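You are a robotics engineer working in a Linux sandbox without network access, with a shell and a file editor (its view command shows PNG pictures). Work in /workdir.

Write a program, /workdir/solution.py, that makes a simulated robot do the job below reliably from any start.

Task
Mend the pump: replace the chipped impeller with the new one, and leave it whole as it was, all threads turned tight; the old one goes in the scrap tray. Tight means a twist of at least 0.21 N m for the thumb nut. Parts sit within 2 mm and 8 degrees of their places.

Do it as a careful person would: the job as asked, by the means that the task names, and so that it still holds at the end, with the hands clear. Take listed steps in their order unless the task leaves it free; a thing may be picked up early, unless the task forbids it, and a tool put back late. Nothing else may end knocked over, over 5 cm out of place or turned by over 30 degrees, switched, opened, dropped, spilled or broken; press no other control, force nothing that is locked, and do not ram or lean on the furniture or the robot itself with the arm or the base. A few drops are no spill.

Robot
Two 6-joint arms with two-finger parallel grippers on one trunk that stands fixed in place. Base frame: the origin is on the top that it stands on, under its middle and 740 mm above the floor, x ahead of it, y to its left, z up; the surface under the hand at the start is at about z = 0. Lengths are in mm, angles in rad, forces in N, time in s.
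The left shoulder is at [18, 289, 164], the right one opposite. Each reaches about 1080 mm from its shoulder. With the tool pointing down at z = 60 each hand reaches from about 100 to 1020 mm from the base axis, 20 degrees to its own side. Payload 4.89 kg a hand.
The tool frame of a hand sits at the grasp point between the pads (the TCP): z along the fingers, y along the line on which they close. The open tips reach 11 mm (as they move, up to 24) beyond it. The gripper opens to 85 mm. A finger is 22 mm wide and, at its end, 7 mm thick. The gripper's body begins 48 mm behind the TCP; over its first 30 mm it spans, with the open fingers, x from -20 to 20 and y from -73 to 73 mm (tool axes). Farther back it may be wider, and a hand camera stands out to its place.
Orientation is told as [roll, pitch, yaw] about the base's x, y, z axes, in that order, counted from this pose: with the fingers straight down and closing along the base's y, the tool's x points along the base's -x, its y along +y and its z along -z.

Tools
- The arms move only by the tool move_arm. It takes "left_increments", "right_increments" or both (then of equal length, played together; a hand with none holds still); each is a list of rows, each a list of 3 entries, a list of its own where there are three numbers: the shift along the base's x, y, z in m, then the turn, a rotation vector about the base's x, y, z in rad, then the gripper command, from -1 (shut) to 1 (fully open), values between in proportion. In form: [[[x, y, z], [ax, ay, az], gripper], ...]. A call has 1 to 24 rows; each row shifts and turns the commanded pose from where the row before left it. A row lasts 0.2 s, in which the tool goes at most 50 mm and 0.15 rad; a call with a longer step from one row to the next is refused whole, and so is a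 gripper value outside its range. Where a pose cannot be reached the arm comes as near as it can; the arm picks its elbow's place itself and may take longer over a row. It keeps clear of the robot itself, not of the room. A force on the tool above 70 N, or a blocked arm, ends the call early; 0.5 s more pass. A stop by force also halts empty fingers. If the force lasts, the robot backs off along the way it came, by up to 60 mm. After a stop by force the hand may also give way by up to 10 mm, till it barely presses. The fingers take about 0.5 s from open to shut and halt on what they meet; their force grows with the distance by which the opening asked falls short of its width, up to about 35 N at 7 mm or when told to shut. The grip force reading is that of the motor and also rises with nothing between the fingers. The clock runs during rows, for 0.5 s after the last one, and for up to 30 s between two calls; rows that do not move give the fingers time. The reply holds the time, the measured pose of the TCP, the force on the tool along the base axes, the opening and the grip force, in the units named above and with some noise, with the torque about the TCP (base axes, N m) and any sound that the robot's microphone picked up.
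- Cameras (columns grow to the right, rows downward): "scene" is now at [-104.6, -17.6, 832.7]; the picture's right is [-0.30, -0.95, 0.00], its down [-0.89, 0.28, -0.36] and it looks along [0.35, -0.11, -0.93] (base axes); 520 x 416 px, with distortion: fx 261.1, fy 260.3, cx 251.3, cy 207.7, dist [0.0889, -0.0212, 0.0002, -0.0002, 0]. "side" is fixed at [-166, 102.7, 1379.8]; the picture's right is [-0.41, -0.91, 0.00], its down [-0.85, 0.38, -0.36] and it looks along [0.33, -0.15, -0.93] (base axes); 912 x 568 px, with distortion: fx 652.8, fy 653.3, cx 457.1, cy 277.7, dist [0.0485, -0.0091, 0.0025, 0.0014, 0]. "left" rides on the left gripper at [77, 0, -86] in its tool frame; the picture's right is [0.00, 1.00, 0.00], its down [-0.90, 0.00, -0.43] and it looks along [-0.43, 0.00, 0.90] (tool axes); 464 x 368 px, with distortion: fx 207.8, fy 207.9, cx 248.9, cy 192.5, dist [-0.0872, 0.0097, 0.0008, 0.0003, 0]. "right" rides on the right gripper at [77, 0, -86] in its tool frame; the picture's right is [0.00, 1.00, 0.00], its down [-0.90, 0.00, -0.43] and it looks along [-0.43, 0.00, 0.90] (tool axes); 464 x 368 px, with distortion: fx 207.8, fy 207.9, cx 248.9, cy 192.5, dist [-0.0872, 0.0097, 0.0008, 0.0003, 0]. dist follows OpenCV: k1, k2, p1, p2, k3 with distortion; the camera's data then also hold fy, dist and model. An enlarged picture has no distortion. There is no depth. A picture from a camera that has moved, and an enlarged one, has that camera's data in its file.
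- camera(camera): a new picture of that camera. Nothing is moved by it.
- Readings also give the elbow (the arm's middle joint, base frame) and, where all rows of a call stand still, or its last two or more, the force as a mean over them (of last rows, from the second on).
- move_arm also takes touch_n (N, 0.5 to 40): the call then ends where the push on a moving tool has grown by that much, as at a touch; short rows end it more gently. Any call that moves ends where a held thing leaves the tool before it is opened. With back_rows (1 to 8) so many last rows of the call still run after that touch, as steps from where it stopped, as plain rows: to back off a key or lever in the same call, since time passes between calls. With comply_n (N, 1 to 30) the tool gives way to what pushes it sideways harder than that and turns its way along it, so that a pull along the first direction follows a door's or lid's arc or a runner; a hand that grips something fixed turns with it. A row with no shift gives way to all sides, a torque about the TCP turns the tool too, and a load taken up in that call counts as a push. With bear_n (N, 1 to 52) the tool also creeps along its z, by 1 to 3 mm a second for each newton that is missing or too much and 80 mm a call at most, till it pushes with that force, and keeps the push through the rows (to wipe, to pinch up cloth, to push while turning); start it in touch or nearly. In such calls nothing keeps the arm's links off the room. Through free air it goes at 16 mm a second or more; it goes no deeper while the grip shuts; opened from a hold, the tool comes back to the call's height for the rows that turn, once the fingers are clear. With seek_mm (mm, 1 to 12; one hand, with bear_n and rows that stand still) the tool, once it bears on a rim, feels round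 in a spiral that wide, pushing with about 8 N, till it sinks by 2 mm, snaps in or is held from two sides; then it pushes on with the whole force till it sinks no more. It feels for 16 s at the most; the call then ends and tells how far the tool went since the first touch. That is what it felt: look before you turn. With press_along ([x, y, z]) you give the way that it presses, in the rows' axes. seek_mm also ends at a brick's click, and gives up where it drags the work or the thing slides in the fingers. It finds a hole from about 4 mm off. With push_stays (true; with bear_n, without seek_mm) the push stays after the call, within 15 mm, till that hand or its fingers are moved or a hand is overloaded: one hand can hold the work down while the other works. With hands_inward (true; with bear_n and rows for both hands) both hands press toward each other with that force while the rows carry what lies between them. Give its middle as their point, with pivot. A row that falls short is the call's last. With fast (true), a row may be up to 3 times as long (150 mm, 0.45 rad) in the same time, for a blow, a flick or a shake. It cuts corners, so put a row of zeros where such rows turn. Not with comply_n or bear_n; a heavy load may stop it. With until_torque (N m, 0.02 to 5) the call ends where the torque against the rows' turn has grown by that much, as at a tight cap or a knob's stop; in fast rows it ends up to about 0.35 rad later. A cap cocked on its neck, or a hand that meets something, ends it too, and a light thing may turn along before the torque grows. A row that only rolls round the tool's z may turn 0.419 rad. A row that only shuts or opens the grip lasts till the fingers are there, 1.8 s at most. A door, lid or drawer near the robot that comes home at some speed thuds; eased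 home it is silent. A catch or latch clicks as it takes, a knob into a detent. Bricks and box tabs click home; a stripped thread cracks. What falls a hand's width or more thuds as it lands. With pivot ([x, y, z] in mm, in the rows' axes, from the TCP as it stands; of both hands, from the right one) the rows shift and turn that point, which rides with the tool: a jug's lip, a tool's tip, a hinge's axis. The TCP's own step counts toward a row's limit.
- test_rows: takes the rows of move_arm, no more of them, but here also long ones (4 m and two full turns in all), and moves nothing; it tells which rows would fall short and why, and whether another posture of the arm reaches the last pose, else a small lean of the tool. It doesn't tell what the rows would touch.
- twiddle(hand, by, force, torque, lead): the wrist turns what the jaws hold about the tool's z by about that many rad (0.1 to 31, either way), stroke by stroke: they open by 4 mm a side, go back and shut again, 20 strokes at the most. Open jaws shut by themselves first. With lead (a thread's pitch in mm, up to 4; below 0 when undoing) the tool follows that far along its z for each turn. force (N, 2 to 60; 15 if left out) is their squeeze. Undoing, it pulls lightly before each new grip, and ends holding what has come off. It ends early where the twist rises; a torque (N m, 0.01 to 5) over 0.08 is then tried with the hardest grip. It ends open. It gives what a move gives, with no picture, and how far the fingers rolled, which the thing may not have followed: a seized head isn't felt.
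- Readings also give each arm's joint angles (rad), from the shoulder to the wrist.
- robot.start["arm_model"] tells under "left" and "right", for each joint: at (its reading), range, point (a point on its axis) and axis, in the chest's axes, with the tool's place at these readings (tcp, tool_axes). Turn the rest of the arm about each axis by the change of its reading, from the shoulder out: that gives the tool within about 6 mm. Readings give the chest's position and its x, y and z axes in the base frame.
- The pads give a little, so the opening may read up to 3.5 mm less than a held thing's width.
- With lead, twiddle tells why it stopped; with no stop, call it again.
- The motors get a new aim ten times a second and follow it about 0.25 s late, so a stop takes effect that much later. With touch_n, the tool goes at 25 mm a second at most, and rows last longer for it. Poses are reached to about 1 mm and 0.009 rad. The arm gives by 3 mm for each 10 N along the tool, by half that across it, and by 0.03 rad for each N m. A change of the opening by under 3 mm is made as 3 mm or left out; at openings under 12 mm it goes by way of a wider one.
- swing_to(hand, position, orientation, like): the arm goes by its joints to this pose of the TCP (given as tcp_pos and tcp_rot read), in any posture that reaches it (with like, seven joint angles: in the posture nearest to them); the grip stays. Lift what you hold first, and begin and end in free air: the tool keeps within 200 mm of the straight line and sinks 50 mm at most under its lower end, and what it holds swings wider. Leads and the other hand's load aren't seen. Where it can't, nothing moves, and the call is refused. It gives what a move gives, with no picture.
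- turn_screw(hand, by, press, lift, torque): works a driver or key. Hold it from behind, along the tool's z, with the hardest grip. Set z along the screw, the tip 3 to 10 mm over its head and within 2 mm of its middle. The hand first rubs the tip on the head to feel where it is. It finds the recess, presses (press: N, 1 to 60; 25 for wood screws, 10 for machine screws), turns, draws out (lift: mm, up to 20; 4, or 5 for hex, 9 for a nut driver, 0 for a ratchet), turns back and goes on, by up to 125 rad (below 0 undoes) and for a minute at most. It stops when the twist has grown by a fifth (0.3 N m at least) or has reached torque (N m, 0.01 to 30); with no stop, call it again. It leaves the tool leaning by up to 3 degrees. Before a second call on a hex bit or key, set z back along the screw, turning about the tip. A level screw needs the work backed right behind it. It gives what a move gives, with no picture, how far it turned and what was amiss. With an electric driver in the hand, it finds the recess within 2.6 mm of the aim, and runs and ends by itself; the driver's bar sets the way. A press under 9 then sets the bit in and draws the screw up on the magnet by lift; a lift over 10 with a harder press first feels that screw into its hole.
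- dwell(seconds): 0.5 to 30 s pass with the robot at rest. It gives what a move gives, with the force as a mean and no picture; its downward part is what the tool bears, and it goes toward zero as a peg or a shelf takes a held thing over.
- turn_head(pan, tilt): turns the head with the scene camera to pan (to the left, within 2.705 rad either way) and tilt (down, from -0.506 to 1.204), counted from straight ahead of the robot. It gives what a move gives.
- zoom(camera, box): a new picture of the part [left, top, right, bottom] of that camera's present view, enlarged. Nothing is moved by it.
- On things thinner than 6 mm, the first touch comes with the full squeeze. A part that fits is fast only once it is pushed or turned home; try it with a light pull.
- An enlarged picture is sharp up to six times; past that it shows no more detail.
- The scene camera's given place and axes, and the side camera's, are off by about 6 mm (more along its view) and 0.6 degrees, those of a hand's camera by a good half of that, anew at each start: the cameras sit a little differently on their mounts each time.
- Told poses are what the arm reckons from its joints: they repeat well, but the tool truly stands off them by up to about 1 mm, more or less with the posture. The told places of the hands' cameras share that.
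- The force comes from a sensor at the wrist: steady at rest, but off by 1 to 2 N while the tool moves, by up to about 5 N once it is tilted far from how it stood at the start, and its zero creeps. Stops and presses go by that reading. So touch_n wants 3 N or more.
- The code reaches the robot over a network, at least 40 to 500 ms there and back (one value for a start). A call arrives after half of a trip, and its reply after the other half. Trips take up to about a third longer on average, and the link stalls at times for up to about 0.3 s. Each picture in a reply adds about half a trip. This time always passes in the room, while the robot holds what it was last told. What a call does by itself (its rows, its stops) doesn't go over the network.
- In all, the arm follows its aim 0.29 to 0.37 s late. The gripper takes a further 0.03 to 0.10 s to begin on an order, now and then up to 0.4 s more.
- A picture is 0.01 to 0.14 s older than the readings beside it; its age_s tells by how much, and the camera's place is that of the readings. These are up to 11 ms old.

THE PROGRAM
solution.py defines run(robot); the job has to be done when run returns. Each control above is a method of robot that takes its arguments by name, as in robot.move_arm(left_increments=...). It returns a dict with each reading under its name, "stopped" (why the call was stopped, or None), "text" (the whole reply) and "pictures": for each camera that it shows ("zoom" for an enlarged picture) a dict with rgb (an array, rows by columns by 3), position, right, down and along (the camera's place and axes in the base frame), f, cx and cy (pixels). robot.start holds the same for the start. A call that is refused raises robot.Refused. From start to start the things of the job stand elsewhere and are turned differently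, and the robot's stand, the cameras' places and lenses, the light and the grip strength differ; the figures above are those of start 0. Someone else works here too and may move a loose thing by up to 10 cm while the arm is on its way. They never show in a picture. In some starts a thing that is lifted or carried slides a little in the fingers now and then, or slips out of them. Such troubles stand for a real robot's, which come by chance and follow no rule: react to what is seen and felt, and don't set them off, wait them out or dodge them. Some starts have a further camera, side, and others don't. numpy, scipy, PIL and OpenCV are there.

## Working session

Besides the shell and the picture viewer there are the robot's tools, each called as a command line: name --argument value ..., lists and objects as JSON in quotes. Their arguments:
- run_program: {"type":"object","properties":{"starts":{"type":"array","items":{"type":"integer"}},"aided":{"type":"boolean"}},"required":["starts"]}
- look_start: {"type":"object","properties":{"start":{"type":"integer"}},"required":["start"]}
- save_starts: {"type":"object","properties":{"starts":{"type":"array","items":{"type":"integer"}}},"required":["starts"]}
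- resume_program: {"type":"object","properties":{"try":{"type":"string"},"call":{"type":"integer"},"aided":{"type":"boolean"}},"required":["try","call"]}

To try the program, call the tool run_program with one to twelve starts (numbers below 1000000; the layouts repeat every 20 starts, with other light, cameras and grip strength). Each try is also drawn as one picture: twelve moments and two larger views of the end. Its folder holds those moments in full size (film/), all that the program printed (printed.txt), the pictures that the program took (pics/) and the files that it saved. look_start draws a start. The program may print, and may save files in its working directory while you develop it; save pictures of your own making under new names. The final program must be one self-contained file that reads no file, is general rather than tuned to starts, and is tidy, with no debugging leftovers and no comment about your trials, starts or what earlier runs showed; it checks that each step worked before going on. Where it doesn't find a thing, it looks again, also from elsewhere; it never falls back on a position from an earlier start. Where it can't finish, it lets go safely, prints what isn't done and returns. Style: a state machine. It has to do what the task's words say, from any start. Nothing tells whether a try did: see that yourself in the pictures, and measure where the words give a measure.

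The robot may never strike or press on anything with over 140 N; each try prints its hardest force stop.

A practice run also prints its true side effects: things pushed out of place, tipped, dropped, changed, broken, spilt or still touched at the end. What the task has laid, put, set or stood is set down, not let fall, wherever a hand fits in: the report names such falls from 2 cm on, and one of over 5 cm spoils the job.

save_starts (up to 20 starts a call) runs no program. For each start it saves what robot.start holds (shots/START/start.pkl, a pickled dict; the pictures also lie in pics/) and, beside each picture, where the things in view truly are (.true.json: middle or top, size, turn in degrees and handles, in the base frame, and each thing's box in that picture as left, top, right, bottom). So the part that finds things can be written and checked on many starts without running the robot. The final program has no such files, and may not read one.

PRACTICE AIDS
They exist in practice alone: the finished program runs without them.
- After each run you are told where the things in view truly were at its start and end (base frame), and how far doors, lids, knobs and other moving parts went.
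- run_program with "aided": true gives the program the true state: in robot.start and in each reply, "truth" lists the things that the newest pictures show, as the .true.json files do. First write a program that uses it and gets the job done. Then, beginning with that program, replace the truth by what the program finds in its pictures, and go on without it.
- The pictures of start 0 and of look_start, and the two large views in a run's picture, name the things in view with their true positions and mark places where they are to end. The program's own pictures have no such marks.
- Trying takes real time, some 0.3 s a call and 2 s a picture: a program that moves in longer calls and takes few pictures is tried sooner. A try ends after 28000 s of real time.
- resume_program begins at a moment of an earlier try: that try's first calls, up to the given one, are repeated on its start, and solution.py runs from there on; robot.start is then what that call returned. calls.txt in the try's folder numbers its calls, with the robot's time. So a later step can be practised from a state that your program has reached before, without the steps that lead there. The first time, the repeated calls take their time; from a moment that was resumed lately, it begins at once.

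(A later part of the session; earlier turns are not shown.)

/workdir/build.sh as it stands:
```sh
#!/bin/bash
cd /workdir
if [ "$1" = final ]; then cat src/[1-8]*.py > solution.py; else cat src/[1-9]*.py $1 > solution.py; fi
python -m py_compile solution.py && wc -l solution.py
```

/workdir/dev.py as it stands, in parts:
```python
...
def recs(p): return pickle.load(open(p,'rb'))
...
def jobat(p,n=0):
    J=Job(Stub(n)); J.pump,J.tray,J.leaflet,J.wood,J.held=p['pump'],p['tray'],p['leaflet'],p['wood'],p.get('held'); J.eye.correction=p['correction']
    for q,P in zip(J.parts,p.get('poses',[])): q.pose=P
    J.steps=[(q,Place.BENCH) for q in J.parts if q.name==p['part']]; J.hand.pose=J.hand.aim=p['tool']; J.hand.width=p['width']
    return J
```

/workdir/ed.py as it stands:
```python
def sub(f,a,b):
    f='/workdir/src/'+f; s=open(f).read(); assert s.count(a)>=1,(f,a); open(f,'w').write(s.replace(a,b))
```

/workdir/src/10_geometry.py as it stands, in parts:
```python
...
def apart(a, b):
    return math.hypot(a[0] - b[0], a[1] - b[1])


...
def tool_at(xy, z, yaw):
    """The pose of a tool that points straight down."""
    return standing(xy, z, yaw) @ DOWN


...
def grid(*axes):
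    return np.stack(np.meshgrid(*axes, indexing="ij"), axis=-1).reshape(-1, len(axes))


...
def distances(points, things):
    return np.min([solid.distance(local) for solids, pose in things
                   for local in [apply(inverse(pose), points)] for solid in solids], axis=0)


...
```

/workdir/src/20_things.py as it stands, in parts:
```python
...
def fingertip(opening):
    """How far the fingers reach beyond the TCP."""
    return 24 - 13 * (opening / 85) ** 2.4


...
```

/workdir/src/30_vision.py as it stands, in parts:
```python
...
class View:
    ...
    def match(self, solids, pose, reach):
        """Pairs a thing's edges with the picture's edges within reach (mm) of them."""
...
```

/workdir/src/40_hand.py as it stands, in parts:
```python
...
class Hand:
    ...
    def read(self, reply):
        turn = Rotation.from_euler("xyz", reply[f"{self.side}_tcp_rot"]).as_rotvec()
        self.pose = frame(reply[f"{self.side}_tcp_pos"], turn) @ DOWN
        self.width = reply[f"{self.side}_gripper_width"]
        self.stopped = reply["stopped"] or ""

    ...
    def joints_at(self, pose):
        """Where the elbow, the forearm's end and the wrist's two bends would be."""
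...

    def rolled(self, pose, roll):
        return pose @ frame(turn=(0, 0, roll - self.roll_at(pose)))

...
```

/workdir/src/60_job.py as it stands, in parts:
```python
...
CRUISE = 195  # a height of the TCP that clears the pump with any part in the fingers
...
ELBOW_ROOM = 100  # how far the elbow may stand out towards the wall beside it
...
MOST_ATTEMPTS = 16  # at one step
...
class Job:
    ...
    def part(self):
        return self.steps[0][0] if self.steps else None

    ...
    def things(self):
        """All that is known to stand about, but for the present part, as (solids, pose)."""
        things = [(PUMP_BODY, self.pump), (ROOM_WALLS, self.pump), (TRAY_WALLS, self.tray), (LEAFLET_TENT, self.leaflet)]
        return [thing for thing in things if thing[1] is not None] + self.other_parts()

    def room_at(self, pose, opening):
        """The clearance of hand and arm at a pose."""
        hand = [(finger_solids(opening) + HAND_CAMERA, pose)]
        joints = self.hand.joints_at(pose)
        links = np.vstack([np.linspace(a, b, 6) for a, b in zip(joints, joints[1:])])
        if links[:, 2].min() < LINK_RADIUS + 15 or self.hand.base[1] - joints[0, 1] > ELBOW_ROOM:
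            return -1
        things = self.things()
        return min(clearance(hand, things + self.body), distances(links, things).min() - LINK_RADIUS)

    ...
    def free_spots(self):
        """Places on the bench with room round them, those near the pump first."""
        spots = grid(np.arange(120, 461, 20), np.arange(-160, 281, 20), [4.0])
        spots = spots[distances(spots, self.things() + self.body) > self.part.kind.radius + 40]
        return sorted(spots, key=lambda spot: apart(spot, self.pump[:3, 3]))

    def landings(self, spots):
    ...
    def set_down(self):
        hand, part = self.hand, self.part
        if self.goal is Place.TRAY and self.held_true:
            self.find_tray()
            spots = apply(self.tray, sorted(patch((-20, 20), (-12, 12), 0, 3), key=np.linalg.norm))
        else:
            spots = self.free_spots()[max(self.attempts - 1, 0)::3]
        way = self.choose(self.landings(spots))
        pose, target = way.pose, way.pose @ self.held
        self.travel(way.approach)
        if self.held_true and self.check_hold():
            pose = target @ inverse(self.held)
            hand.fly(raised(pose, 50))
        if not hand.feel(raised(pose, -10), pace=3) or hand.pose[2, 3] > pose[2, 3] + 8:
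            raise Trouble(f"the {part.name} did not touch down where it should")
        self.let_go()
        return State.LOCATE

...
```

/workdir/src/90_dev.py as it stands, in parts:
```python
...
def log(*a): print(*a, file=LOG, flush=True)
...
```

View /workdir/runs/018_start3/film.png

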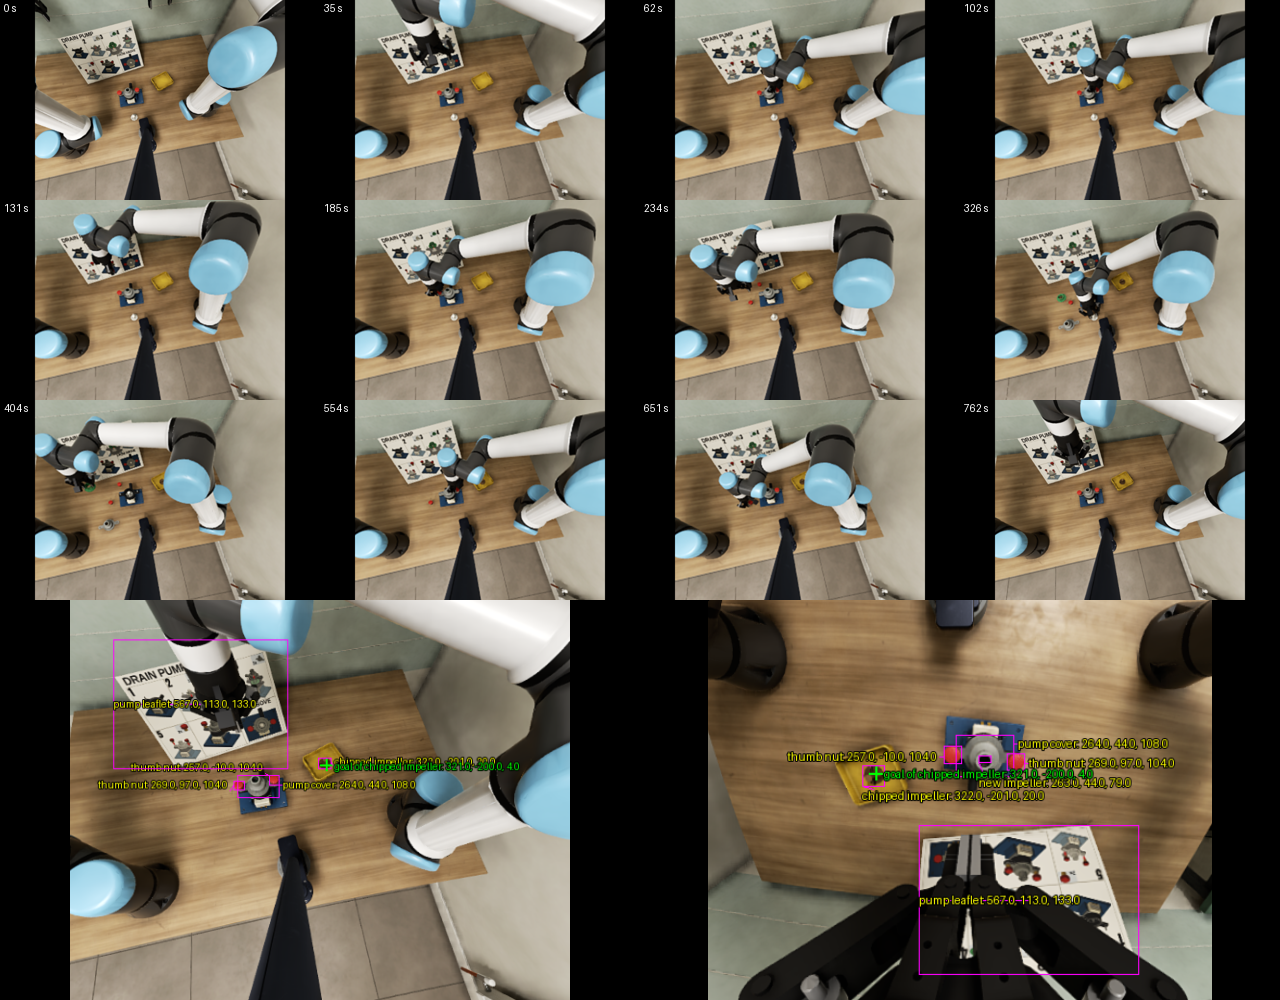

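```bash
cd /workdir && grep -E "^    (29[5-9]|30[0-3]) " runs/018_start3/log.txt | cut -c1-200; grep -v "^    " runs/018_start4/log.txt | grep -E "SEE|HOLD|CAL|WAY|SPOT|FALL" | cut -c1-150 | awk '{printf "%s\n",$0}' | head -12; grep -A12 "^GAUGE" runs/018_start4/log.txt | grep -E "GAUGE|TOUCH|bear" | cut -c1-200; ls runs/018_start3/pics | head -80 | tr '\n' ' '; cp runs/018_start3/rec.pkl data/rec018_3.pkl
```

```text
    296 move t461 4  [379.4, 100.5, 194.8] [0.002, 0.004, 0.002] F [-1.6, -0.6, 0.0] Tz 0.0 w 85.2 0.0  
    297 zoom [260.0, 181.0, 14.0] y-144 t0; [380.0, 100.0, 14.0] y-100 t0;
    299 move t464 6  [379.4, 100.4, 194.6] [0.0, 0.004, -1.567] F [-0.8, -0.6, 0.2] Tz 0.0 w 43.6 0.1  
    300 move t465 4  [379.6, 100.2, 67.1] [0.0, 0.004, -1.565] F [-1.1, -0.8, 0.5] Tz 0.0 w 43.6 0.0  
    301 zoom [260.0, 181.0, 14.0] y-144 t0; [389.0, 22.0, 12.0] y-72 t67;
    302 move t467 4  [379.1, 100.3, 96.9] [0.0, 0.004, -1.565] F [-1.3, -0.4, -0.2] Tz -0.03 w 43.6 0.1  
    303 move t468 4  [379.3, 100.5, 195.7] [0.0, -0.002, -1.566] F [-0.7, -0.1, -0.7] Tz -0.01 w 43.6 0.1  
CALIBRATE new impeller BENCH BENCH att 0 t13
  SEE 21 new impeller [308.0 113.8 -1.3 y5.6 t0.3] share 0.87 0s 
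  SEE 21 new impeller [313.8 109.2 -1.5 y5.7 t0.4] share 0.92 0s 
  CAL [310.9 111.5 0.0 y5.8 t0.0] [ 1.2 -1.  -2.3] [ 3.1  5.5 -0.3]
  SPOT [154.3 188.   15.5]
  SEE 31 new impeller [153.4 192.3 -0.0 y5.3 t0.0] share 0.97 0s TRUE err [-0.6  0.3 -0.5] y-175 t0
  SEE 34 thumb nut [316.3 57.7 89.7 y5.8 t0.1] share 0.96 0s TRUE err [ 0.3 -0.3 -0.6] y-84 t0
  HOLD 72 thumb nut [-0.8 0.3 -36.3 y-0.0 t0.4] share 0.93 from [0.0 0.0 -37.0 y-0.0 t0.0] 0s TRUE err [-0.5 -0.2  0.8] y-169 t0
  SEE 78 thumb nut [198.9 120.2 0.0 y-0.2 t0.0] share 0.96 0s TRUE err [-0.1  0.2 -0.2] y-169 t0
  SEE 81 thumb nut [305.4 165.4 91.3 y7.0 t0.0] share 0.92 0s TRUE err [-0.6  0.5  1. ] y-84 t0
  HOLD 121 thumb nut [-0.8 -0.0 -38.1 y-0.0 t0.2] share 0.89 from [0.0 0.0 -37.0 y-0.0 t0.0] 0s TRUE err [-0.1  0.1  0.3] y-176 t0
  SEE 128 thumb nut [419.3 179.9 0.0 y0.2 t0.0] share 0.96 0s TRUE err [-0.7 -0.1 -0.2] y-176 t0
GAUGE new impeller PUMP PUMP att 1 t357
    227 move t364 10 {'touch_n': 3} [310.7, 111.9, 118.7] [0.004, 0.0, 0.103] F [0.0, -0.4, 1.1] Tz 0.0 w 0.0 32.4 TOUCH 
    228 move t367 12 {'bear_n': 50} [310.9, 112.2, 118.4] [0.006, -0.002, 0.103] F [-7.9, -11.6, 49.8] Tz -0.01 w 0.0 30.0  
    230 move t370 9 {'touch_n': 3} [311.1, 111.4, 118.6] [-0.003, 0.002, 0.103] F [-0.3, 0.4, 1.4] Tz -0.01 w 0.0 32.8 TOUCH 
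GAUGE strainer PUMP PUMP att 1 t395
    256 move t401 6 {'touch_n': 3} [311.0, 111.5, 125.3] [0.0, -0.002, 0.103] F [0.5, -0.3, 2.2] Tz 0.02 w 28.4 0.0 TOUCH 
GAUGE cover PUMP PUMP att 2 t461
    301 move t468 12 {'touch_n': 3} [310.5, 111.4, 155.6] [0.0, 0.002, 0.103] F [0.6, 0.4, 1.0] Tz 0.02 w 0.0 31.6 TOUCH 
GAUGE right thumb nut PUMP PUMP att 1 t579
    361 move t586 10 {'touch_n': 3} [316.2, 58.2, 141.1] [0.0, 0.001, 0.103] F [0.4, -0.1, 1.3] Tz -0.01 w 0.0 32.1 TOUCH 
GAUGE left thumb nut PUMP PUMP att 1 t697
    421 move t703 10 {'touch_n': 3} [305.6, 165.2, 141.1] [-0.003, -0.002, 0.105] F [0.3, 0.4, 1.7] Tz 0.0 w 0.0 32.5 TOUCH 
000_left.json 000_left.png 000_right.json 000_right.png 000_scene.json 000_scene.png 000_side.json 000_side.png 007_right.json 007_right.png 009_right.json 009_right.png 014_zoom.json 014_zoom.png 020_zoom.json 020_zoom.png 026_zoom.json 026_zoom.png 030_right.json 030_right.png 032_right.json 032_right.png 035_right.json 035_right.png 039_zoom.json 039_zoom.png 042_zoom.json 042_zoom.png 094_zoom.json 094_zoom.png 102_zoom.json 102_zoom.png 105_zoom.json 105_zoom.png 149_zoom.json 149_zoom.png 157_zoom.json 157_zoom.png 160_zoom.json 160_zoom.png 172_zoom.json 172_zoom.png 178_zoom.json 178_zoom.png 182_zoom.json 182_zoom.png 194_zoom.json 194_zoom.png 201_zoom.json 201_zoom.png 204_zoom.json 204_zoom.png 215_right.json 215_right.png 218_zoom.json 218_zoom.png 226_right.json 226_right.png 228_zoom.json 228_zoom.png 231_zoom.json 231_zoom.png 235_zoom.json 235_zoom.png 251_zoom.json 251_zoom.png 255_zoom.json 255_zoom.png 264_zoom.json 264_zoom.png 272_zoom.json 272_zoom.png 284_zoom.json 284_zoom.png 287_zoom.json 287_zoom.png 296_zoom.json 296_zoom.png 303_zoom.json 303_zoom.png 
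```

```bash
cd /workdir && grep -v "^    " runs/018_start4/log.txt | grep -A22 "LOCATE cover PUMP BENCH att 0" | cut -c1-150; python - <<'E'
from ed import sub
sub('20_things.py', '''    """How far the fingers reach beyond the TCP."""
    return 24 - 13 * (opening / 85) ** 2.4''', '''    """How far the fingers, which swing on an arc, reach beyond the TCP."""
    return math.sqrt(57 ** 2 - (opening / 2 - 6) ** 2) - 32.7''')
E
```

```text
LOCATE cover PUMP BENCH att 0 t403
  WAY [141.1 -94.4 195.0 y-90.0 t14.3] 0s
  SEE 260 cover [141.1 -143.9 -0.0 y-90.0 t0.0] share 0.89 1s TRUE err [ 0.2  0.1 -0. ] y180 t0
GRASP cover PUMP BENCH att 1 t405
  WAY [141.2 -138.4 52.0 y-90.0 t21.5] 0s
  SEE 264 cover [141.1 -143.9 -0.0 y-89.9 t0.0] share 0.89 1s TRUE err [ 0.1  0.1 -0. ] y180 t0
SET_DOWN cover PUMP LIFTED att 1 t419
  WAY [114.5 220.0 52.1 y-0.0 t21.6] 0s
LOCATE cover PUMP ASTRAY att 1 t432
  SEE 278 cover [117.8 219.8 -0.0 y-0.2 t0.0] share 0.81 1s TRUE err [-0.2 -0.2 -0. ] y-90 t0
GRASP cover PUMP BENCH att 2 t433
  SEE 282 cover [117.7 219.8 -0.0 y0.0 t0.0] share 0.85 1s TRUE err [-0.3 -0.2 -0. ] y-90 t0
SEAT cover PUMP LIFTED att 2 t446
  HOLD 290 cover [0.2 0.0 -53.3 y0.2 t0.2] share 0.89 from [0.1 0.0 -52.7 y0.1 t0.0] 0s TRUE err [-0.1  0.4 -0.8] y-84 t0
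LOCATE cover PUMP PUMP att 2 t459
  SEE 297 cover [311.1 111.6 84.4 y5.9 t0.0] share 0.84 0s TRUE err [ 0.1 -0.4  0.4] y-84 t0
GAUGE cover PUMP PUMP att 2 t461
LOCATE right thumb nut PUMP BENCH att 0 t469
  SEE 305 thumb nut [198.9 120.3 0.0 y-0.2 t0.0] share 0.97 0s TRUE err [-0.1  0.3 -0.2] y-169 t0
GRASP right thumb nut PUMP BENCH att 1 t471
  SEE 308 thumb nut [199.0 120.2 0.0 y-0.1 t0.0] share 0.96 0s TRUE err [ 0.   0.2 -0.2] y-169 t0
SEAT right thumb nut PUMP LIFTED att 1 t480
  HOLD 316 thumb nut [-0.0 -0.0 -37.4 y0.3 t0.4] share 0.95 from [0.1 0.0 -36.9 y0.3 t0.1] 0s TRUE err [ 0.1 -0.  -0.8] y-163 t0
```

```bash
cd /workdir && cat > /tmp/m.py <<'E'
exec(open('/workdir/dev.py').read())
W=recs('data/wide017_3.pkl'); J=jobat(W[-1],3)
ys=np.arange(400,-401,-40)
for z in (40,195):
  print('    ',*['%4d'%y for y in ys])
  for x in range(460,59,-40):
    print('%4d'%x,*['%4d'%(J.hand.base[1]-J.hand.joints_at(tool_at((x,y),z,0))[0,1]) for y in ys])
import json,glob
for s in range(20):
    T=[t for f in glob.glob(f'shots/{s}/pics/*.true.json') for t in (lambda d: d if isinstance(d,list) else d['things'])(json.load(open(f)))]
    d={t['name']:t for t in T}
    print(s,*['%s %s'%(n[:6],[int(v) for v in (d[n].get('centre') or d[n].get('middle'))[:2]]) for n in ('pump cover','new impeller','scrap tray','pump leaflet') if n in d])
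E
python /tmp/m.py; grep -B1 -A10 "SET_DOWN cover BENCH" runs/018_start4/log.txt | cut -c1-170;  grep -A10 "LOCATE cover PUMP BENCH att 0" runs/018_start4/log.txt | cut -c1-170
```

```text
      400  360  320  280  240  200  160  120   80   40    0  -40  -80 -120 -160 -200 -240 -280 -320 -360 -400
 460 -338 -308 -282 -257 -232 -208 -185 -162 -139 -118  -97  -77  -59  -43  -29  -17   -7    0    3    6    9
 420 -334 -306 -280 -255 -230 -206 -182 -158 -135 -113  -92  -72  -53  -36  -22  -11   -4    0    0    0   -2
 380 -332 -304 -278 -253 -228 -203 -179 -155 -131 -108  -86  -65  -46  -29  -15   -5    0    0   -3  -11  -20
 340 -330 -303 -277 -252 -226 -201 -176 -151 -127 -103  -80  -58  -37  -19   -5    3    6    1  -10  -28  -47
 300 -330 -303 -276 -251 -225 -199 -174 -148 -123  -98  -73  -50  -27   -8    6   15   15    3  -21  -56  -91
 260 -329 -302 -276 -250 -224 -198 -172 -145 -119  -93  -67  -41  -17    4   22   32   28    6  -39 -104 -169
 220 -330 -303 -276 -250 -224 -197 -170 -143 -116  -88  -60  -32   -5   20   41   54   48   11  -72 -191 -298
 180 -331 -304 -277 -250 -224 -197 -170 -142 -113  -84  -54  -24    6   36   64   83   78   19 -130 -343 -399
 140 -332 -305 -278 -252 -225 -197 -170 -141 -112  -82  -50  -17   17   53   89  119  120   32 -253 -324 -393
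 100 -334 -307 -280 -253 -226 -199 -171 -142 -112  -81  -48  -12   25   67  113  158  176   59 -150 -225 -362
  60 -336 -309 -283 -256 -229 -201 -173 -144 -114  -82  -48  -11   29   76  130  191  236  132    0    0   -2
      400  360  320  280  240  200  160  120   80   40    0  -40  -80 -120 -160 -200 -240 -280 -320 -360 -400
 460 -332 -313 -268 -235 -204 -175 -148 -122  -97  -74  -53  -35  -19   -7    0    5    5    1   -6  -15  -24
 420 -339 -299 -261 -228 -197 -168 -140 -113  -88  -64  -42  -23   -7    4   12   14   10    2  -11  -26  -42
 380 -346 -291 -255 -222 -191 -161 -132 -104  -77  -52  -29   -9    6   19   25   25   17    3  -17  -41  -65
 340 -326 -285 -249 -217 -185 -154 -124  -95  -67  -41  -16    5   22   35   41   39   26    4  -25  -61  -96
 300 -319 -280 -245 -212 -179 -148 -117  -86  -57  -29   -2   21   40   54   60   56   38    6  -37  -88 -139
 260 -315 -277 -241 -208 -175 -142 -110  -78  -47  -17   11   37   60   76   83   77   53    9  -53 -128 -198
 220 -312 -274 -239 -205 -171 -138 -104  -71  -38   -5   25   54   80  100  109  103   74   13  -78 -191 -290
 180 -310 -273 -237 -203 -168 -134 -100  -65  -30    4   38   71  101  125  139  135  101   20 -125 -345 -416
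 140 -310 -272 -237 -202 -167 -132  -96  -60  -24   12   49   86  120  150  171  172  138   31 -263 -337 -409
 100 -311 -273 -237 -202 -167 -131  -95  -58  -20   17   57   97  136  172  201  213  187   56 -157 -234 -377
  60 -313 -275 -239 -203 -168 -132  -95  -58  -19   20   61  104  147  189  226  252  246  128    0    0   -2
0 pump c [261, 27] new im [125, 156] pump l [513, 126]
1 pump c [239, 47] new im [174, 191] pump l [540, 15]
2 pump c [298, -6] new im [196, -66] pump l [549, -43]
3 pump c [263, 44] new im [122, 56] scrap  [321, -200] pump l [567, 113]
4 pump c [311, 112] new im [154, 192] scrap  [287, -84] pump l [567, 245]
5 pump c [302, 81] new im [150, 96] scrap  [426, -196] pump l [623, 69]
6 pump c [288, 107] new im [181, 234] scrap  [262, -161] pump l [584, 62]
7 pump c [219, 148] new im [338, 47] scrap  [298, -93] pump l [526, 70]
8 pump c [190, 87] new im [78, 166] pump l [436, 173]
9 pump c [285, 108] new im [361, 245] pump l [573, 229]
10 pump c [291, 124] new im [414, 246] pump l [594, 145]
11 pump c [230, 150] new im [234, 354] scrap  [360, 159] pump l [546, 215]
12 pump c [281, -24] new im [394, 32] scrap  [442, -322] pump l [573, 0]
13 pump c [169, 65] new im [144, 254] pump l [484, 81]
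14 pump c [213, 2] new im [315, 86] pump l [524, -41]
15 pump c [291, 125] new im [255, -36] pump l [554, 146]
16 pump c [209, 26] new im [87, 44] pump l [477, 20]
17 pump c [168, 96] new im [117, 264] pump l [432, -25]
18 pump c [235, 94] new im [350, 103] scrap  [297, -162] pump l [555, -26]
19 pump c [320, 35] new im [432, -31] scrap  [222, -226] pump l [647, -64]
    137 move t245 8  [310.6, 111.2, 164.0] [0.0, 0.0, 0.103] F [0.7, -0.7, -1.0] Tz -0.01 w 27.7 40.0  
SET_DOWN cover BENCH LIFTED att 1 t245
    138 test right hand would fall short: row 3, 4 (row 3: the arm would meet the robot's body; short by 20.0 mm and 0.0 rad; another posture of the arm reaches the last 
  WAY [139.9 -140.5 61.8 y-90.0 t21.6] 0s
    140 move t247 2  [310.4, 111.2, 194.8] [0.0, 0.0, 0.103] F [-0.3, 0.2, -0.8] Tz -0.03 w 27.7 39.5  
    141 move t249 8  [139.7, -141.1, 194.1] [0.003, -0.379, -1.571] F [-0.4, 0.2, -1.7] Tz 0.04 w 27.7 40.0  
    142 move t250 3  [139.3, -140.7, 116.5] [0.003, -0.379, -1.571] F [-0.1, -0.4, -1.2] Tz 0.03 w 27.7 39.4  
    143 zoom [139.0, -152.0, 91.0] y180 t22;
  HOLD 143 cover [0.6 -0.1 -52.4 y-0.0 t0.3] share 0.90 from [0.2 0.0 -52.4 y-0.1 t0.1] 0s TRUE err [ 0.3  0.1 -0.6] y180 t22
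    144 move t252 2  [140.1, -139.9, 111.5] [0.003, -0.379, -1.571] F [-1.2, -0.2, -0.9] Tz 0.06 w 27.7 40.0  
    145 move t256 20 {'touch_n': 3} [140.5, -140.0, 61.1] [0.003, -0.377, -1.571] F [-0.9, 0.6, -0.3] Tz 0.09 w 27.7 40.0 TOUCH 
    146 move t257 1  [140.4, -140.0, 61.0] [0.003, -0.377, -1.571] F [-1.1, 0.6, -0.7] Tz 0.1 w 37.4 0.1  
LOCATE cover PUMP BENCH att 0 t403
  WAY [141.1 -94.4 195.0 y-90.0 t14.3] 0s
    259 move t405 7  [141.5, -94.7, 195.0] [-0.002, -0.244, -1.57] F [-0.3, 0.6, 0.3] Tz 0.03 w 85.3 0.1  
    260 zoom [141.0, -144.0, 24.0] y180 t0;
  SEE 260 cover [141.1 -143.9 -0.0 y-90.0 t0.0] share 0.89 1s TRUE err [ 0.2  0.1 -0. ] y180 t0
GRASP cover PUMP BENCH att 1 t405
  WAY [141.2 -138.4 52.0 y-90.0 t21.5] 0s
    262 move t409 2  [141.2, -127.2, 195.4] [0.0, -0.372, -1.571] F [-0.8, -0.1, -0.8] Tz 0.05 w 43.9 0.1  
    263 move t410 4  [141.0, -127.4, 79.7] [-0.002, -0.375, -1.571] F [0.0, 0.0, -0.2] Tz 0.03 w 43.9 0.0  
    264 zoom [141.0, -144.0, 24.0] y180 t0;
  SEE 264 cover [141.1 -143.9 -0.0 y-89.9 t0.0] share 0.89 1s TRUE err [ 0.1  0.1 -0. ] y180 t0
```

```bash
cd /workdir && python - <<'E'
from ed import sub
sub('60_job.py', '''        """Places on the bench with room round them, those near the pump first."""
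        spots = grid(np.arange(120, 461, 20), np.arange(-160, 281, 20), [4.0])
        spots = spots[distances(spots, self.things() + self.body) > self.part.kind.radius + 40]
        return sorted(spots, key=lambda spot: apart(spot, self.pump[:3, 3]))
''', '''        """Places on the bench that have room round them, are easy for the arm and near the pump; the best first."""
        spots = grid(np.arange(120, 481, 30), np.arange(-180, 421, 30), [4.0])
        room = distances(spots, self.things() + self.body) - self.part.kind.radius
        elbow = np.array([self.hand.elbow_out(tool_at(spot, CRUISE, 0)) for spot in spots])
        cost = np.linalg.norm(spots - self.pump[:3, 3], axis=1) + 10 * np.maximum(45 - room, 0) + 4 * np.maximum(elbow, 0)
        return [spots[k] for k in np.argsort(cost) if room[k] > 15][:2 * MOST_ATTEMPTS]
''')
sub('60_job.py', "spots = self.free_spots()[max(self.attempts - 1, 0)::3]", "spots = np.roll(self.free_spots(), 1 - self.attempts, axis=0)")
sub('60_job.py', "self.hand.base[1] - joints[0, 1] > ELBOW_ROOM", "self.hand.elbow_out(pose) > ELBOW_ROOM")
sub('40_hand.py', '''    def rolled(self''', '''    def elbow_out(self, pose):
        """How far the elbow would stand to the right of the shoulder."""
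        return self.base[1] - self.joints_at(pose)[0, 1]

    def rolled(self''')
E
./build.sh
```

```text
1503 solution.py
```

run_program --starts '[5,6,7,8,9,10]' --aided true

```text
start 5: the program ran to its end; ended at 822 s after 395 calls; force stops 0; side effects: none; picture: runs/019_start5/film.png
truly, at the start (base frame, mm): new impeller middle [150.0, 96.0, 16.0], turned -141.0 degrees; fluff strainer middle [302.0, 81.0, 91.0], turned -85.0 degrees; pump cover middle [302.0, 81.0, 108.0], turned -85.0 degrees; thumb nut middle [297.0, 135.0, 104.0], turned -85.0 degrees; thumb nut middle [306.0, 28.0, 104.0], turned -85.0 degrees; chipped impeller middle [302.0, 81.0, 80.0], turned -85.0 degrees; pump scrap top [426.0, -196.0, 4.0], turned -96.0 degrees; pump leaflet middle [623.0, 69.0, 133.0], turned -79.0 degrees; scrap tray middle [426.0, -196.0, 14.0], turned -96.0 degrees
truly, at the end (base frame, mm): new impeller middle [302.0, 81.0, 80.0], turned -85.0 degrees; pump cover middle [302.0, 82.0, 108.0], turned -85.0 degrees; thumb nut middle [297.0, 135.0, 104.0], turned 173.0 degrees; thumb nut middle [306.0, 28.0, 104.0], turned -90.0 degrees; chipped impeller middle [425.0, -198.0, 20.0], turned -90.0 degrees; pump scrap top [426.0, -196.0, 4.0], turned -96.0 degrees

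start 6: the program ran to its end; ended at 721 s after 396 calls; force stops 0; side effects: none; picture: runs/019_start6/film.png
truly, at the start (base frame, mm): new impeller middle [181.0, 234.0, 16.0], turned 106.0 degrees; fluff strainer middle [288.0, 107.0, 91.0], turned -94.0 degrees; pump cover middle [288.0, 107.0, 108.0], turned -94.0 degrees; thumb nut middle [292.0, 161.0, 104.0], turned -94.0 degrees; thumb nut middle [285.0, 54.0, 104.0], turned -94.0 degrees; pump scrap top [262.0, -161.0, 4.0], turned -64.0 degrees; pump leaflet middle [584.0, 62.0, 133.0], turned -107.0 degrees; scrap tray middle [262.0, -161.0, 14.0], turned -64.0 degrees
truly, at the end (base frame, mm): new impeller middle [288.0, 107.0, 79.0], turned 86.0 degrees; fluff strainer middle [288.0, 108.0, 91.0], turned -94.0 degrees; pump cover middle [289.0, 108.0, 108.0], turned -94.0 degrees; thumb nut middle [292.0, 161.0, 104.0], turned 163.0 degrees; thumb nut middle [285.0, 54.0, 104.0], turned 159.0 degrees; chipped impeller middle [260.0, -162.0, 20.0], turned -90.0 degrees; pump scrap top [262.0, -161.0, 4.0], turned -64.0 degrees; scrap tray middle [262.0, -161.0, 14.0], turned -64.0 degrees; pump leaflet middle [584.0, 62.0, 133.0], turned -107.0 degrees

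start 7: the program ran to its end; ended at 709 s after 397 calls; force stops 0; side effects: none; picture: runs/019_start7/film.png
truly, at the start (base frame, mm): new impeller middle [338.0, 47.0, 16.0], turned -62.0 degrees; fluff strainer middle [219.0, 148.0, 91.0], turned -89.0 degrees; pump cover middle [219.0, 148.0, 108.0], turned -89.0 degrees; thumb nut middle [218.0, 202.0, 104.0], turned -89.0 degrees; thumb nut middle [220.0, 94.0, 104.0], turned -89.0 degrees; chipped impeller middle [219.0, 148.0, 80.0], turned -89.0 degrees; pump scrap top [298.0, -93.0, 4.0], turned -113.0 degrees; pump leaflet middle [526.0, 70.0, 133.0], turned -83.0 degrees; scrap tray middle [298.0, -93.0, 14.0], turned -113.0 degrees
truly, at the end (base frame, mm): new impeller middle [219.0, 148.0, 80.0], turned -89.0 degrees; pump cover middle [219.0, 148.0, 108.0], turned -89.0 degrees; thumb nut middle [218.0, 202.0, 104.0], turned 168.0 degrees; thumb nut middle [220.0, 94.0, 104.0], turned 152.0 degrees; chipped impeller middle [302.0, -97.0, 20.0], turned -90.0 degrees; pump scrap top [298.0, -93.0, 4.0], turned -113.0 degrees; pump leaflet middle [526.0, 70.0, 133.0], turned -83.0 degrees; scrap tray middle [298.0, -93.0, 14.0], turned -113.0 degrees

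start 8: the program ran to its end; ended at 747 s after 444 calls; force stops 0; side effects: none; picture: runs/019_start8/film.png
truly, at the start (base frame, mm): new impeller middle [78.0, 166.0, 16.0], turned -102.0 degrees; pump cover middle [190.0, 87.0, 108.0], turned -92.0 degrees; thumb nut middle [192.0, 141.0, 104.0], turned -92.0 degrees; thumb nut middle [188.0, 33.0, 104.0], turned -92.0 degrees; chipped impeller middle [190.0, 87.0, 80.0], turned -92.0 degrees; pump scrap top [174.0, -212.0, 4.0], turned -67.0 degrees; pump leaflet middle [436.0, 173.0, 133.0], turned -81.0 degrees
truly, at the end (base frame, mm): new impeller middle [190.0, 87.0, 80.0], turned -93.0 degrees; pump cover middle [190.0, 87.0, 108.0], turned -92.0 degrees; thumb nut middle [192.0, 141.0, 104.0], turned 161.0 degrees; thumb nut middle [188.0, 33.0, 104.0], turned -176.0 degrees; chipped impeller middle [199.0, -227.0, 20.0], turned -89.0 degrees; pump scrap top [174.0, -212.0, 4.0], turned -67.0 degrees; pump leaflet middle [436.0, 173.0, 133.0], turned -81.0 degrees

start 9: the program ran to its end; ended at 668 s after 399 calls; force stops 0; side effects: none; picture: runs/019_start9/film.png
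truly, at the start (base frame, mm): new impeller middle [361.0, 245.0, 16.0], turned 31.0 degrees; fluff strainer middle [285.0, 108.0, 91.0], turned -84.0 degrees; pump cover middle [285.0, 108.0, 108.0], turned -84.0 degrees; thumb nut middle [280.0, 162.0, 104.0], turned -84.0 degrees; thumb nut middle [291.0, 55.0, 104.0], turned -84.0 degrees; chipped impeller middle [285.0, 108.0, 80.0], turned -84.0 degrees; pump scrap top [234.0, -106.0, 4.0], turned -47.0 degrees; pump leaflet middle [573.0, 229.0, 133.0], turned -94.0 degrees
truly, at the end (base frame, mm): new impeller middle [285.0, 109.0, 80.0], turned 96.0 degrees; pump cover middle [285.0, 108.0, 108.0], turned -84.0 degrees; thumb nut middle [280.0, 162.0, 104.0], turned -172.0 degrees; thumb nut middle [291.0, 55.0, 104.0], turned 174.0 degrees; chipped impeller middle [232.0, -106.0, 20.0], turned -90.0 degrees; pump scrap top [234.0, -106.0, 4.0], turned -47.0 degrees; scrap tray middle [234.0, -106.0, 14.0], turned -47.0 degrees

start 10: the program ran to its end; ended at 678 s after 402 calls; force stops 0; side effects: none; picture: runs/019_start10/film.png
truly, at the start (base frame, mm): new impeller middle [414.0, 246.0, 16.0], turned -83.0 degrees; pump cover middle [291.0, 124.0, 108.0], turned -94.0 degrees; thumb nut middle [295.0, 178.0, 104.0], turned -94.0 degrees; thumb nut middle [288.0, 70.0, 104.0], turned -94.0 degrees; chipped impeller middle [291.0, 124.0, 80.0], turned -94.0 degrees; pump scrap top [287.0, -161.0, 4.0], turned -101.0 degrees; pump leaflet middle [594.0, 145.0, 133.0], turned -89.0 degrees
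truly, at the end (base frame, mm): new impeller middle [292.0, 124.0, 79.0], turned -94.0 degrees; pump cover middle [292.0, 125.0, 108.0], turned -94.0 degrees; thumb nut middle [295.0, 178.0, 104.0], turned -158.0 degrees; thumb nut middle [288.0, 70.0, 104.0], turned 156.0 degrees; chipped impeller middle [288.0, -162.0, 20.0], turned -89.0 degrees; pump scrap top [287.0, -161.0, 4.0], turned -101.0 degrees; scrap tray middle [287.0, -161.0, 14.0], turned -101.0 degrees
```

```bash
cd /workdir; cat > odd.py <<'E'
import sys,re,glob
# prints only the unusual lines of logs
for d in sys.argv[1:]:
    print('==',d); L=open(d+'/log.txt').read().split('\n'); st=''
    for l in L:
        if l and not l.startswith(' '): st=l
        m=re.search(r'share ([\d.]+)',l); e=re.search(r'TRUE err \[(.*?)\]',l)
        odd=(m and float(m[1])<.77) or (e and max(abs(float(v)) for v in e[1].split())>2) or re.match(r'!!!|INJ|  (WAY|FALLEN)',l) or 'seek' in l or (l.startswith('  SPOT') and 'BENCH BENCH att 0' not in st)
        if odd: print(re.sub(r' +',' ',l)[:150], '<'+st.split()[0][:6]+' '+st.split()[-1]+'>' if l is not st else '')
E
python odd.py runs/019_*
```

```text
== runs/019_start10
 214 move t350 6 {'bear_n': 30, 'seek_mm': 3} [292.0, 124.0, 104.6] [0.002, -0.004, -0.075] F [0.1, 0.0, 0.8] Tz 0.01 w 16.0 40.9 the right tool went  <SEAT t334>
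 297 move t462 6 {'bear_n': 8, 'seek_mm': 3} [287.7, 70.0, 132.9] [-0.007, 0.0, -0.075] F [0.1, -0.1, 1.3] Tz 0.02 w 27.9 40.2 the right tool went sin <SEAT t451>
== runs/019_start5
 210 move t423 6 {'bear_n': 30, 'seek_mm': 3} [302.2, 80.1, 105.2] [0.04, -0.014, 0.086] F [-0.1, 0.6, 1.4] Tz 0.02 w 16.0 37.7 the right tool went si <SEAT t402>
== runs/019_start6
 210 move t368 6 {'bear_n': 30, 'seek_mm': 3} [287.8, 107.8, 104.5] [-0.002, -0.014, -0.071] F [0.4, 0.3, 0.1] Tz 0.02 w 16.0 46.9 the right tool went <SEAT t352>
== runs/019_start7
 209 move t360 6 {'bear_n': 30, 'seek_mm': 3} [217.9, 148.4, 104.9] [-0.011, -0.002, 0.026] F [0.4, 0.5, 1.1] Tz 0.01 w 16.0 42.0 the right tool went  <SEAT t342>
== runs/019_start8
 SEE 31 new impeller [228.5 145.8 8.5 y15.5 t0.0] share 0.17 0s TRUE err [150.5 -20.2 8. ] y-102 t0 <LOCATE t29>
 FALLEN 35 new impeller [201.1 124.2 40.9 y91.9 t89.4] share 0.34 spot [214.9 132.2 42. ] 5s TRUE err [122.5 -26.3 25. ] y-102 t0 <LOCATE t29>
 SEE 38 new impeller [154.0 28.2 8.5 y28.9 t0.0] share 0.24 0s TRUE err [ 76. -137.8 8. ] y-102 t0 <LOCATE t29>
 FALLEN 42 new impeller [168.9 71.4 27.4 y-161.6 t110.5] share 0.49 spot [148.5 41.2 15.5] 3s TRUE err [ 87.8 -108.8 6. ] y-102 t0 <LOCATE t29>
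 SEE 45 new impeller [174.5 149.3 8.5 y29.7 t0.0] share 0.12 0s TRUE err [ 96.5 -16.7 8. ] y-102 t0 <LOCATE t29>
 FALLEN 49 new impeller [172.5 151.7 42.0 y-12.1 t168.2] share 0.25 spot [190.3 163.3 15.5] 4s TRUE err [ 96. -17.1 10.8] y-102 t0 <LOCATE t29>
 WAY [219.6 -240.1 195.0 y135.0 t14.3] 0s <SET_DO t332>
 WAY [217.3 -248.1 195.0 y135.0 t14.3] 0s <LOCATE t364>
 257 move t421 6 {'bear_n': 30, 'seek_mm': 3} [191.1, 86.8, 104.4] [0.005, -0.003, -0.045] F [-0.3, 0.1, 2.0] Tz 0.0 w 15.8 46.7 the right tool went s <SEAT t405>
 400 move t648 6 {'bear_n': 8, 'seek_mm': 3} [193.2, 141.1, 133.6] [0.0, -0.012, -0.049] F [0.5, 0.2, 1.2] Tz 0.04 w 27.7 46.9 the right tool went sin <SEAT t638>
== runs/019_start9
 213 move t343 6 {'bear_n': 30, 'seek_mm': 3} [285.5, 109.6, 105.2] [-0.004, -0.009, 0.112] F [0.1, 0.6, 1.6] Tz 0.01 w 15.9 46.8 the right tool went  <SEAT t331>
```

```bash
cd /workdir && cp runs/019_start8/rec.pkl data/rec019_8.pkl; grep -v "^    " runs/019_start8/log.txt | sed -n 5,20p | cut -c1-120; cat dev.py; cat > /tmp/a.py <<'E'
exec(open('/workdir/dev.py').read())
import pickle
REC,P=pickle.load(open('data/rec019_8.pkl','rb'))
ims=[]
for n in sorted(P):
    if P[n]['kind']=='camera' and 22<n<60:
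        ims.append(cv2.imdecode(np.frombuffer(P[n]['pic']['rgb'],np.uint8),1)); print(n)
while len(ims)%3: ims.append(ims[0]*0)
cv2.imwrite('/tmp/a.png',np.vstack([np.hstack(ims[i:i+3]) for i in range(0,len(ims),3)])[...,::-1])
E
python /tmp/a.py
```

```text
  CAL [190.7 87.2 0.0 y-2.7 t0.0] [-1.6 -2.9  1.6] [3.  0.1 3.3]
LOCATE new impeller BENCH BENCH att 0 t29
  SPOT [214.9 132.2  42. ]
  SEE 31 new impeller [228.5 145.8 8.5 y15.5 t0.0] share 0.17 0s TRUE err [150.5 -20.2   8. ] y-102 t0
  FALLEN 35 new impeller [201.1 124.2 40.9 y91.9 t89.4] share 0.34 spot [214.9 132.2  42. ] 5s TRUE err [122.5 -26.3  25
  SPOT [148.5  41.2  15.5]
  SEE 38 new impeller [154.0 28.2 8.5 y28.9 t0.0] share 0.24 0s TRUE err [  76.  -137.8    8. ] y-102 t0
  FALLEN 42 new impeller [168.9 71.4 27.4 y-161.6 t110.5] share 0.49 spot [148.5  41.2  15.5] 3s TRUE err [  87.8 -108.8
  SPOT [190.3 163.3  15.5]
  SEE 45 new impeller [174.5 149.3 8.5 y29.7 t0.0] share 0.12 0s TRUE err [ 96.5 -16.7   8. ] y-102 t0
  FALLEN 49 new impeller [172.5 151.7 42.0 y-12.1 t168.2] share 0.25 spot [190.3 163.3  15.5] 4s TRUE err [ 96.  -17.1  
  SPOT [ 82.  160.4  15.5]
  SEE 56 new impeller [78.1 166.9 -0.0 y-12.7 t0.0] share 0.98 0s TRUE err [ 0.1  0.9 -0.5] y-102 t0
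LOCATE right thumb nut BENCH PUMP att 0 t85
  SEE 59 thumb nut [188.2 33.4 90.8 y-2.7 t0.1] share 0.93 0s TRUE err [0.2 0.4 0.6] y-92 t0
UNSCREW right thumb nut BENCH PUMP att 1 t87
import glob,json,pickle,numpy as np,cv2
np.set_printoptions(precision=3,suppress=True,linewidth=200)
for f in sorted(glob.glob('/workdir/src/[1-8]*.py')): exec(compile(open(f).read(),f,'exec'))
def loadpic(p):
    d=json.load(open(p.replace('.png','.json'))); d={k:(np.array(v) if isinstance(v,list) else v) for k,v in d.items()}
    d['rgb']=cv2.imread(p)[:,:,::-1].copy(); return d
def overlay(view,items,k=2):
    im=cv2.resize(view.rgb,None,fx=k,fy=k,interpolation=cv2.INTER_CUBIC)
    for solids,pose in items:
        P,_=visible_edges(solids,pose,view.eye); P=apply(pose,P)
        hid=np.zeros(len(P),bool)
        for b in view.blockers: hid|=hidden_by(*b,P,view.eye)
        for (u,v),h in zip((view.pixels(P)+.5)*k-.5,hid): cv2.circle(im,(int(u*16),int(v*16)),18,(0,120,255) if h else (255,0,255),-1,cv2.LINE_AA,4)
    return im
def sheet(ims,cols,out='/tmp/a.png'):
    h=max(i.shape[0] for i in ims); w=max(i.shape[1] for i in ims); rows=-(-len(ims)//cols)
    W=np.zeros((rows*h,cols*w,3),np.uint8)
    for j,i in enumerate(ims): W[j//cols*h:j//cols*h+i.shape[0],j%cols*w:j%cols*w+i.shape[1]]=i
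    cv2.imwrite(out,W[:,:,::-1])
def owner(solids,P):
    """index of the solid on whose edge each point lies"""
    d=[]
    for s in solids:
        if isinstance(s,Round):
            r=np.linalg.norm(P[:,:2]-s.at,axis=1); e=np.abs(r-s.radius)
            if len(s.rims)>2: e=np.minimum(e,np.abs(r-np.linalg.norm(s.rims[2][0][0,:2]-s.at)))
            d.append(e+np.maximum(0,np.maximum(s.low-P[:,2],P[:,2]-s.high)))
        else: d.append(np.maximum(0,np.maximum(s.low-P,P-s.high)).sum(1)+1e-4)
    return np.argmin(d,0)
def morph(A,B,P,own):
    Q=P.copy()
    for i,(a,b) in enumerate(zip(A,B)):
        m=own==i
        if isinstance(a,Round):
            d=P[m,:2]-a.at; r=np.linalg.norm(d,axis=1,keepdims=True); k=np.full_like(r,b.radius/a.radius)
            if len(a.rims)>2: k[r<a.radius-.1]=np.linalg.norm(b.rims[2][0][0,:2]-b.at)/np.linalg.norm(a.rims[2][0][0,:2]-a.at)
            Q[m,:2]=b.at+d*k; Q[m,2]=b.low+(P[m,2]-a.low)*(b.high-b.low)/(a.high-a.low)
        else: Q[m]=b.low+(P[m]-a.low)*(b.high-b.low)/(a.high-a.low)
    return Q
def fit_dims(build,d0,sights,spread,reaches=(2,1.5,1,.7,.5),dprior=.5):
    n=len(spread); v=np.r_[np.zeros(n),list(d0.values())]; v0=v.copy(); keys=list(d0); sp=np.r_[spread,np.ones(len(keys))*dprior]
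    for reach in reaches:
        A=build(**dict(zip(keys,v[n:]))); M=[view.match(A,pose,reach) for view,pose in sights(v[:n])]; own=[owner(A,m.points) for m in M]
        def res(v,split=False):
            B=build(**dict(zip(keys,v[n:]))); r=[]
            for m,o,(view,pose) in zip(M,own,sights(v[:n])):
                r.append(np.sum((view.pixels(apply(pose,morph(A,B,m.points,o)))-m.targets)*m.across,1)/m.scale)
            return r if split else np.concatenate(r)
        for _ in range(2):
            w=np.concatenate([m.trust for m in M])/np.sqrt(1+(3*res(v)/reach)**2)
            v=least_squares(lambda u:np.r_[w*res(u),.5*(u-v0)/sp],v,x_scale=sp,method='lm').x
    print(v[:n],{k:round(float(x),2) for k,x in zip(keys,v[n:])},'med',[round(float(np.median(np.abs(r))),2) for r in res(v,True)])
    return v[:n],build(**dict(zip(keys,v[n:])))

def recview(r,things=()):
    pic=dict(r['pic']); pic['rgb']=cv2.imdecode(np.frombuffer(pic['rgb'],np.uint8),1)
    return View(pic,r['correction'],[(finger_solids(r['width']),r['tool']),*things])
def recs(p): return pickle.load(open(p,'rb'))
class Stub:
    class Refused(Exception): pass
    def __init__(s,n=0): s.start=pickle.load(open(f'/workdir/shots/{n%20}/start.pkl','rb'))
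    def test_rows(s,**k): return {'text':''}
def ps(P): return '[%.1f %.1f %.1f y%.1f t%.1f]' % (*P[:3, 3], math.degrees(yaw_of(P)), math.degrees(tilt_of(P)))
def jobat(p,n=0):
    J=Job(Stub(n)); J.pump,J.tray,J.leaflet,J.wood,J.held=p['pump'],p['tray'],p['leaflet'],p['wood'],p.get('held'); J.eye.correction=p['correction']
    for q,P in zip(J.parts,p.get('poses',[])): q.pose=P
    J.steps=[(q,Place.BENCH) for q in J.parts if q.name==p['part']]; J.hand.pose=J.hand.aim=p['tool']; J.hand.width=p['width']
    return J
24
26
28
51
53
```

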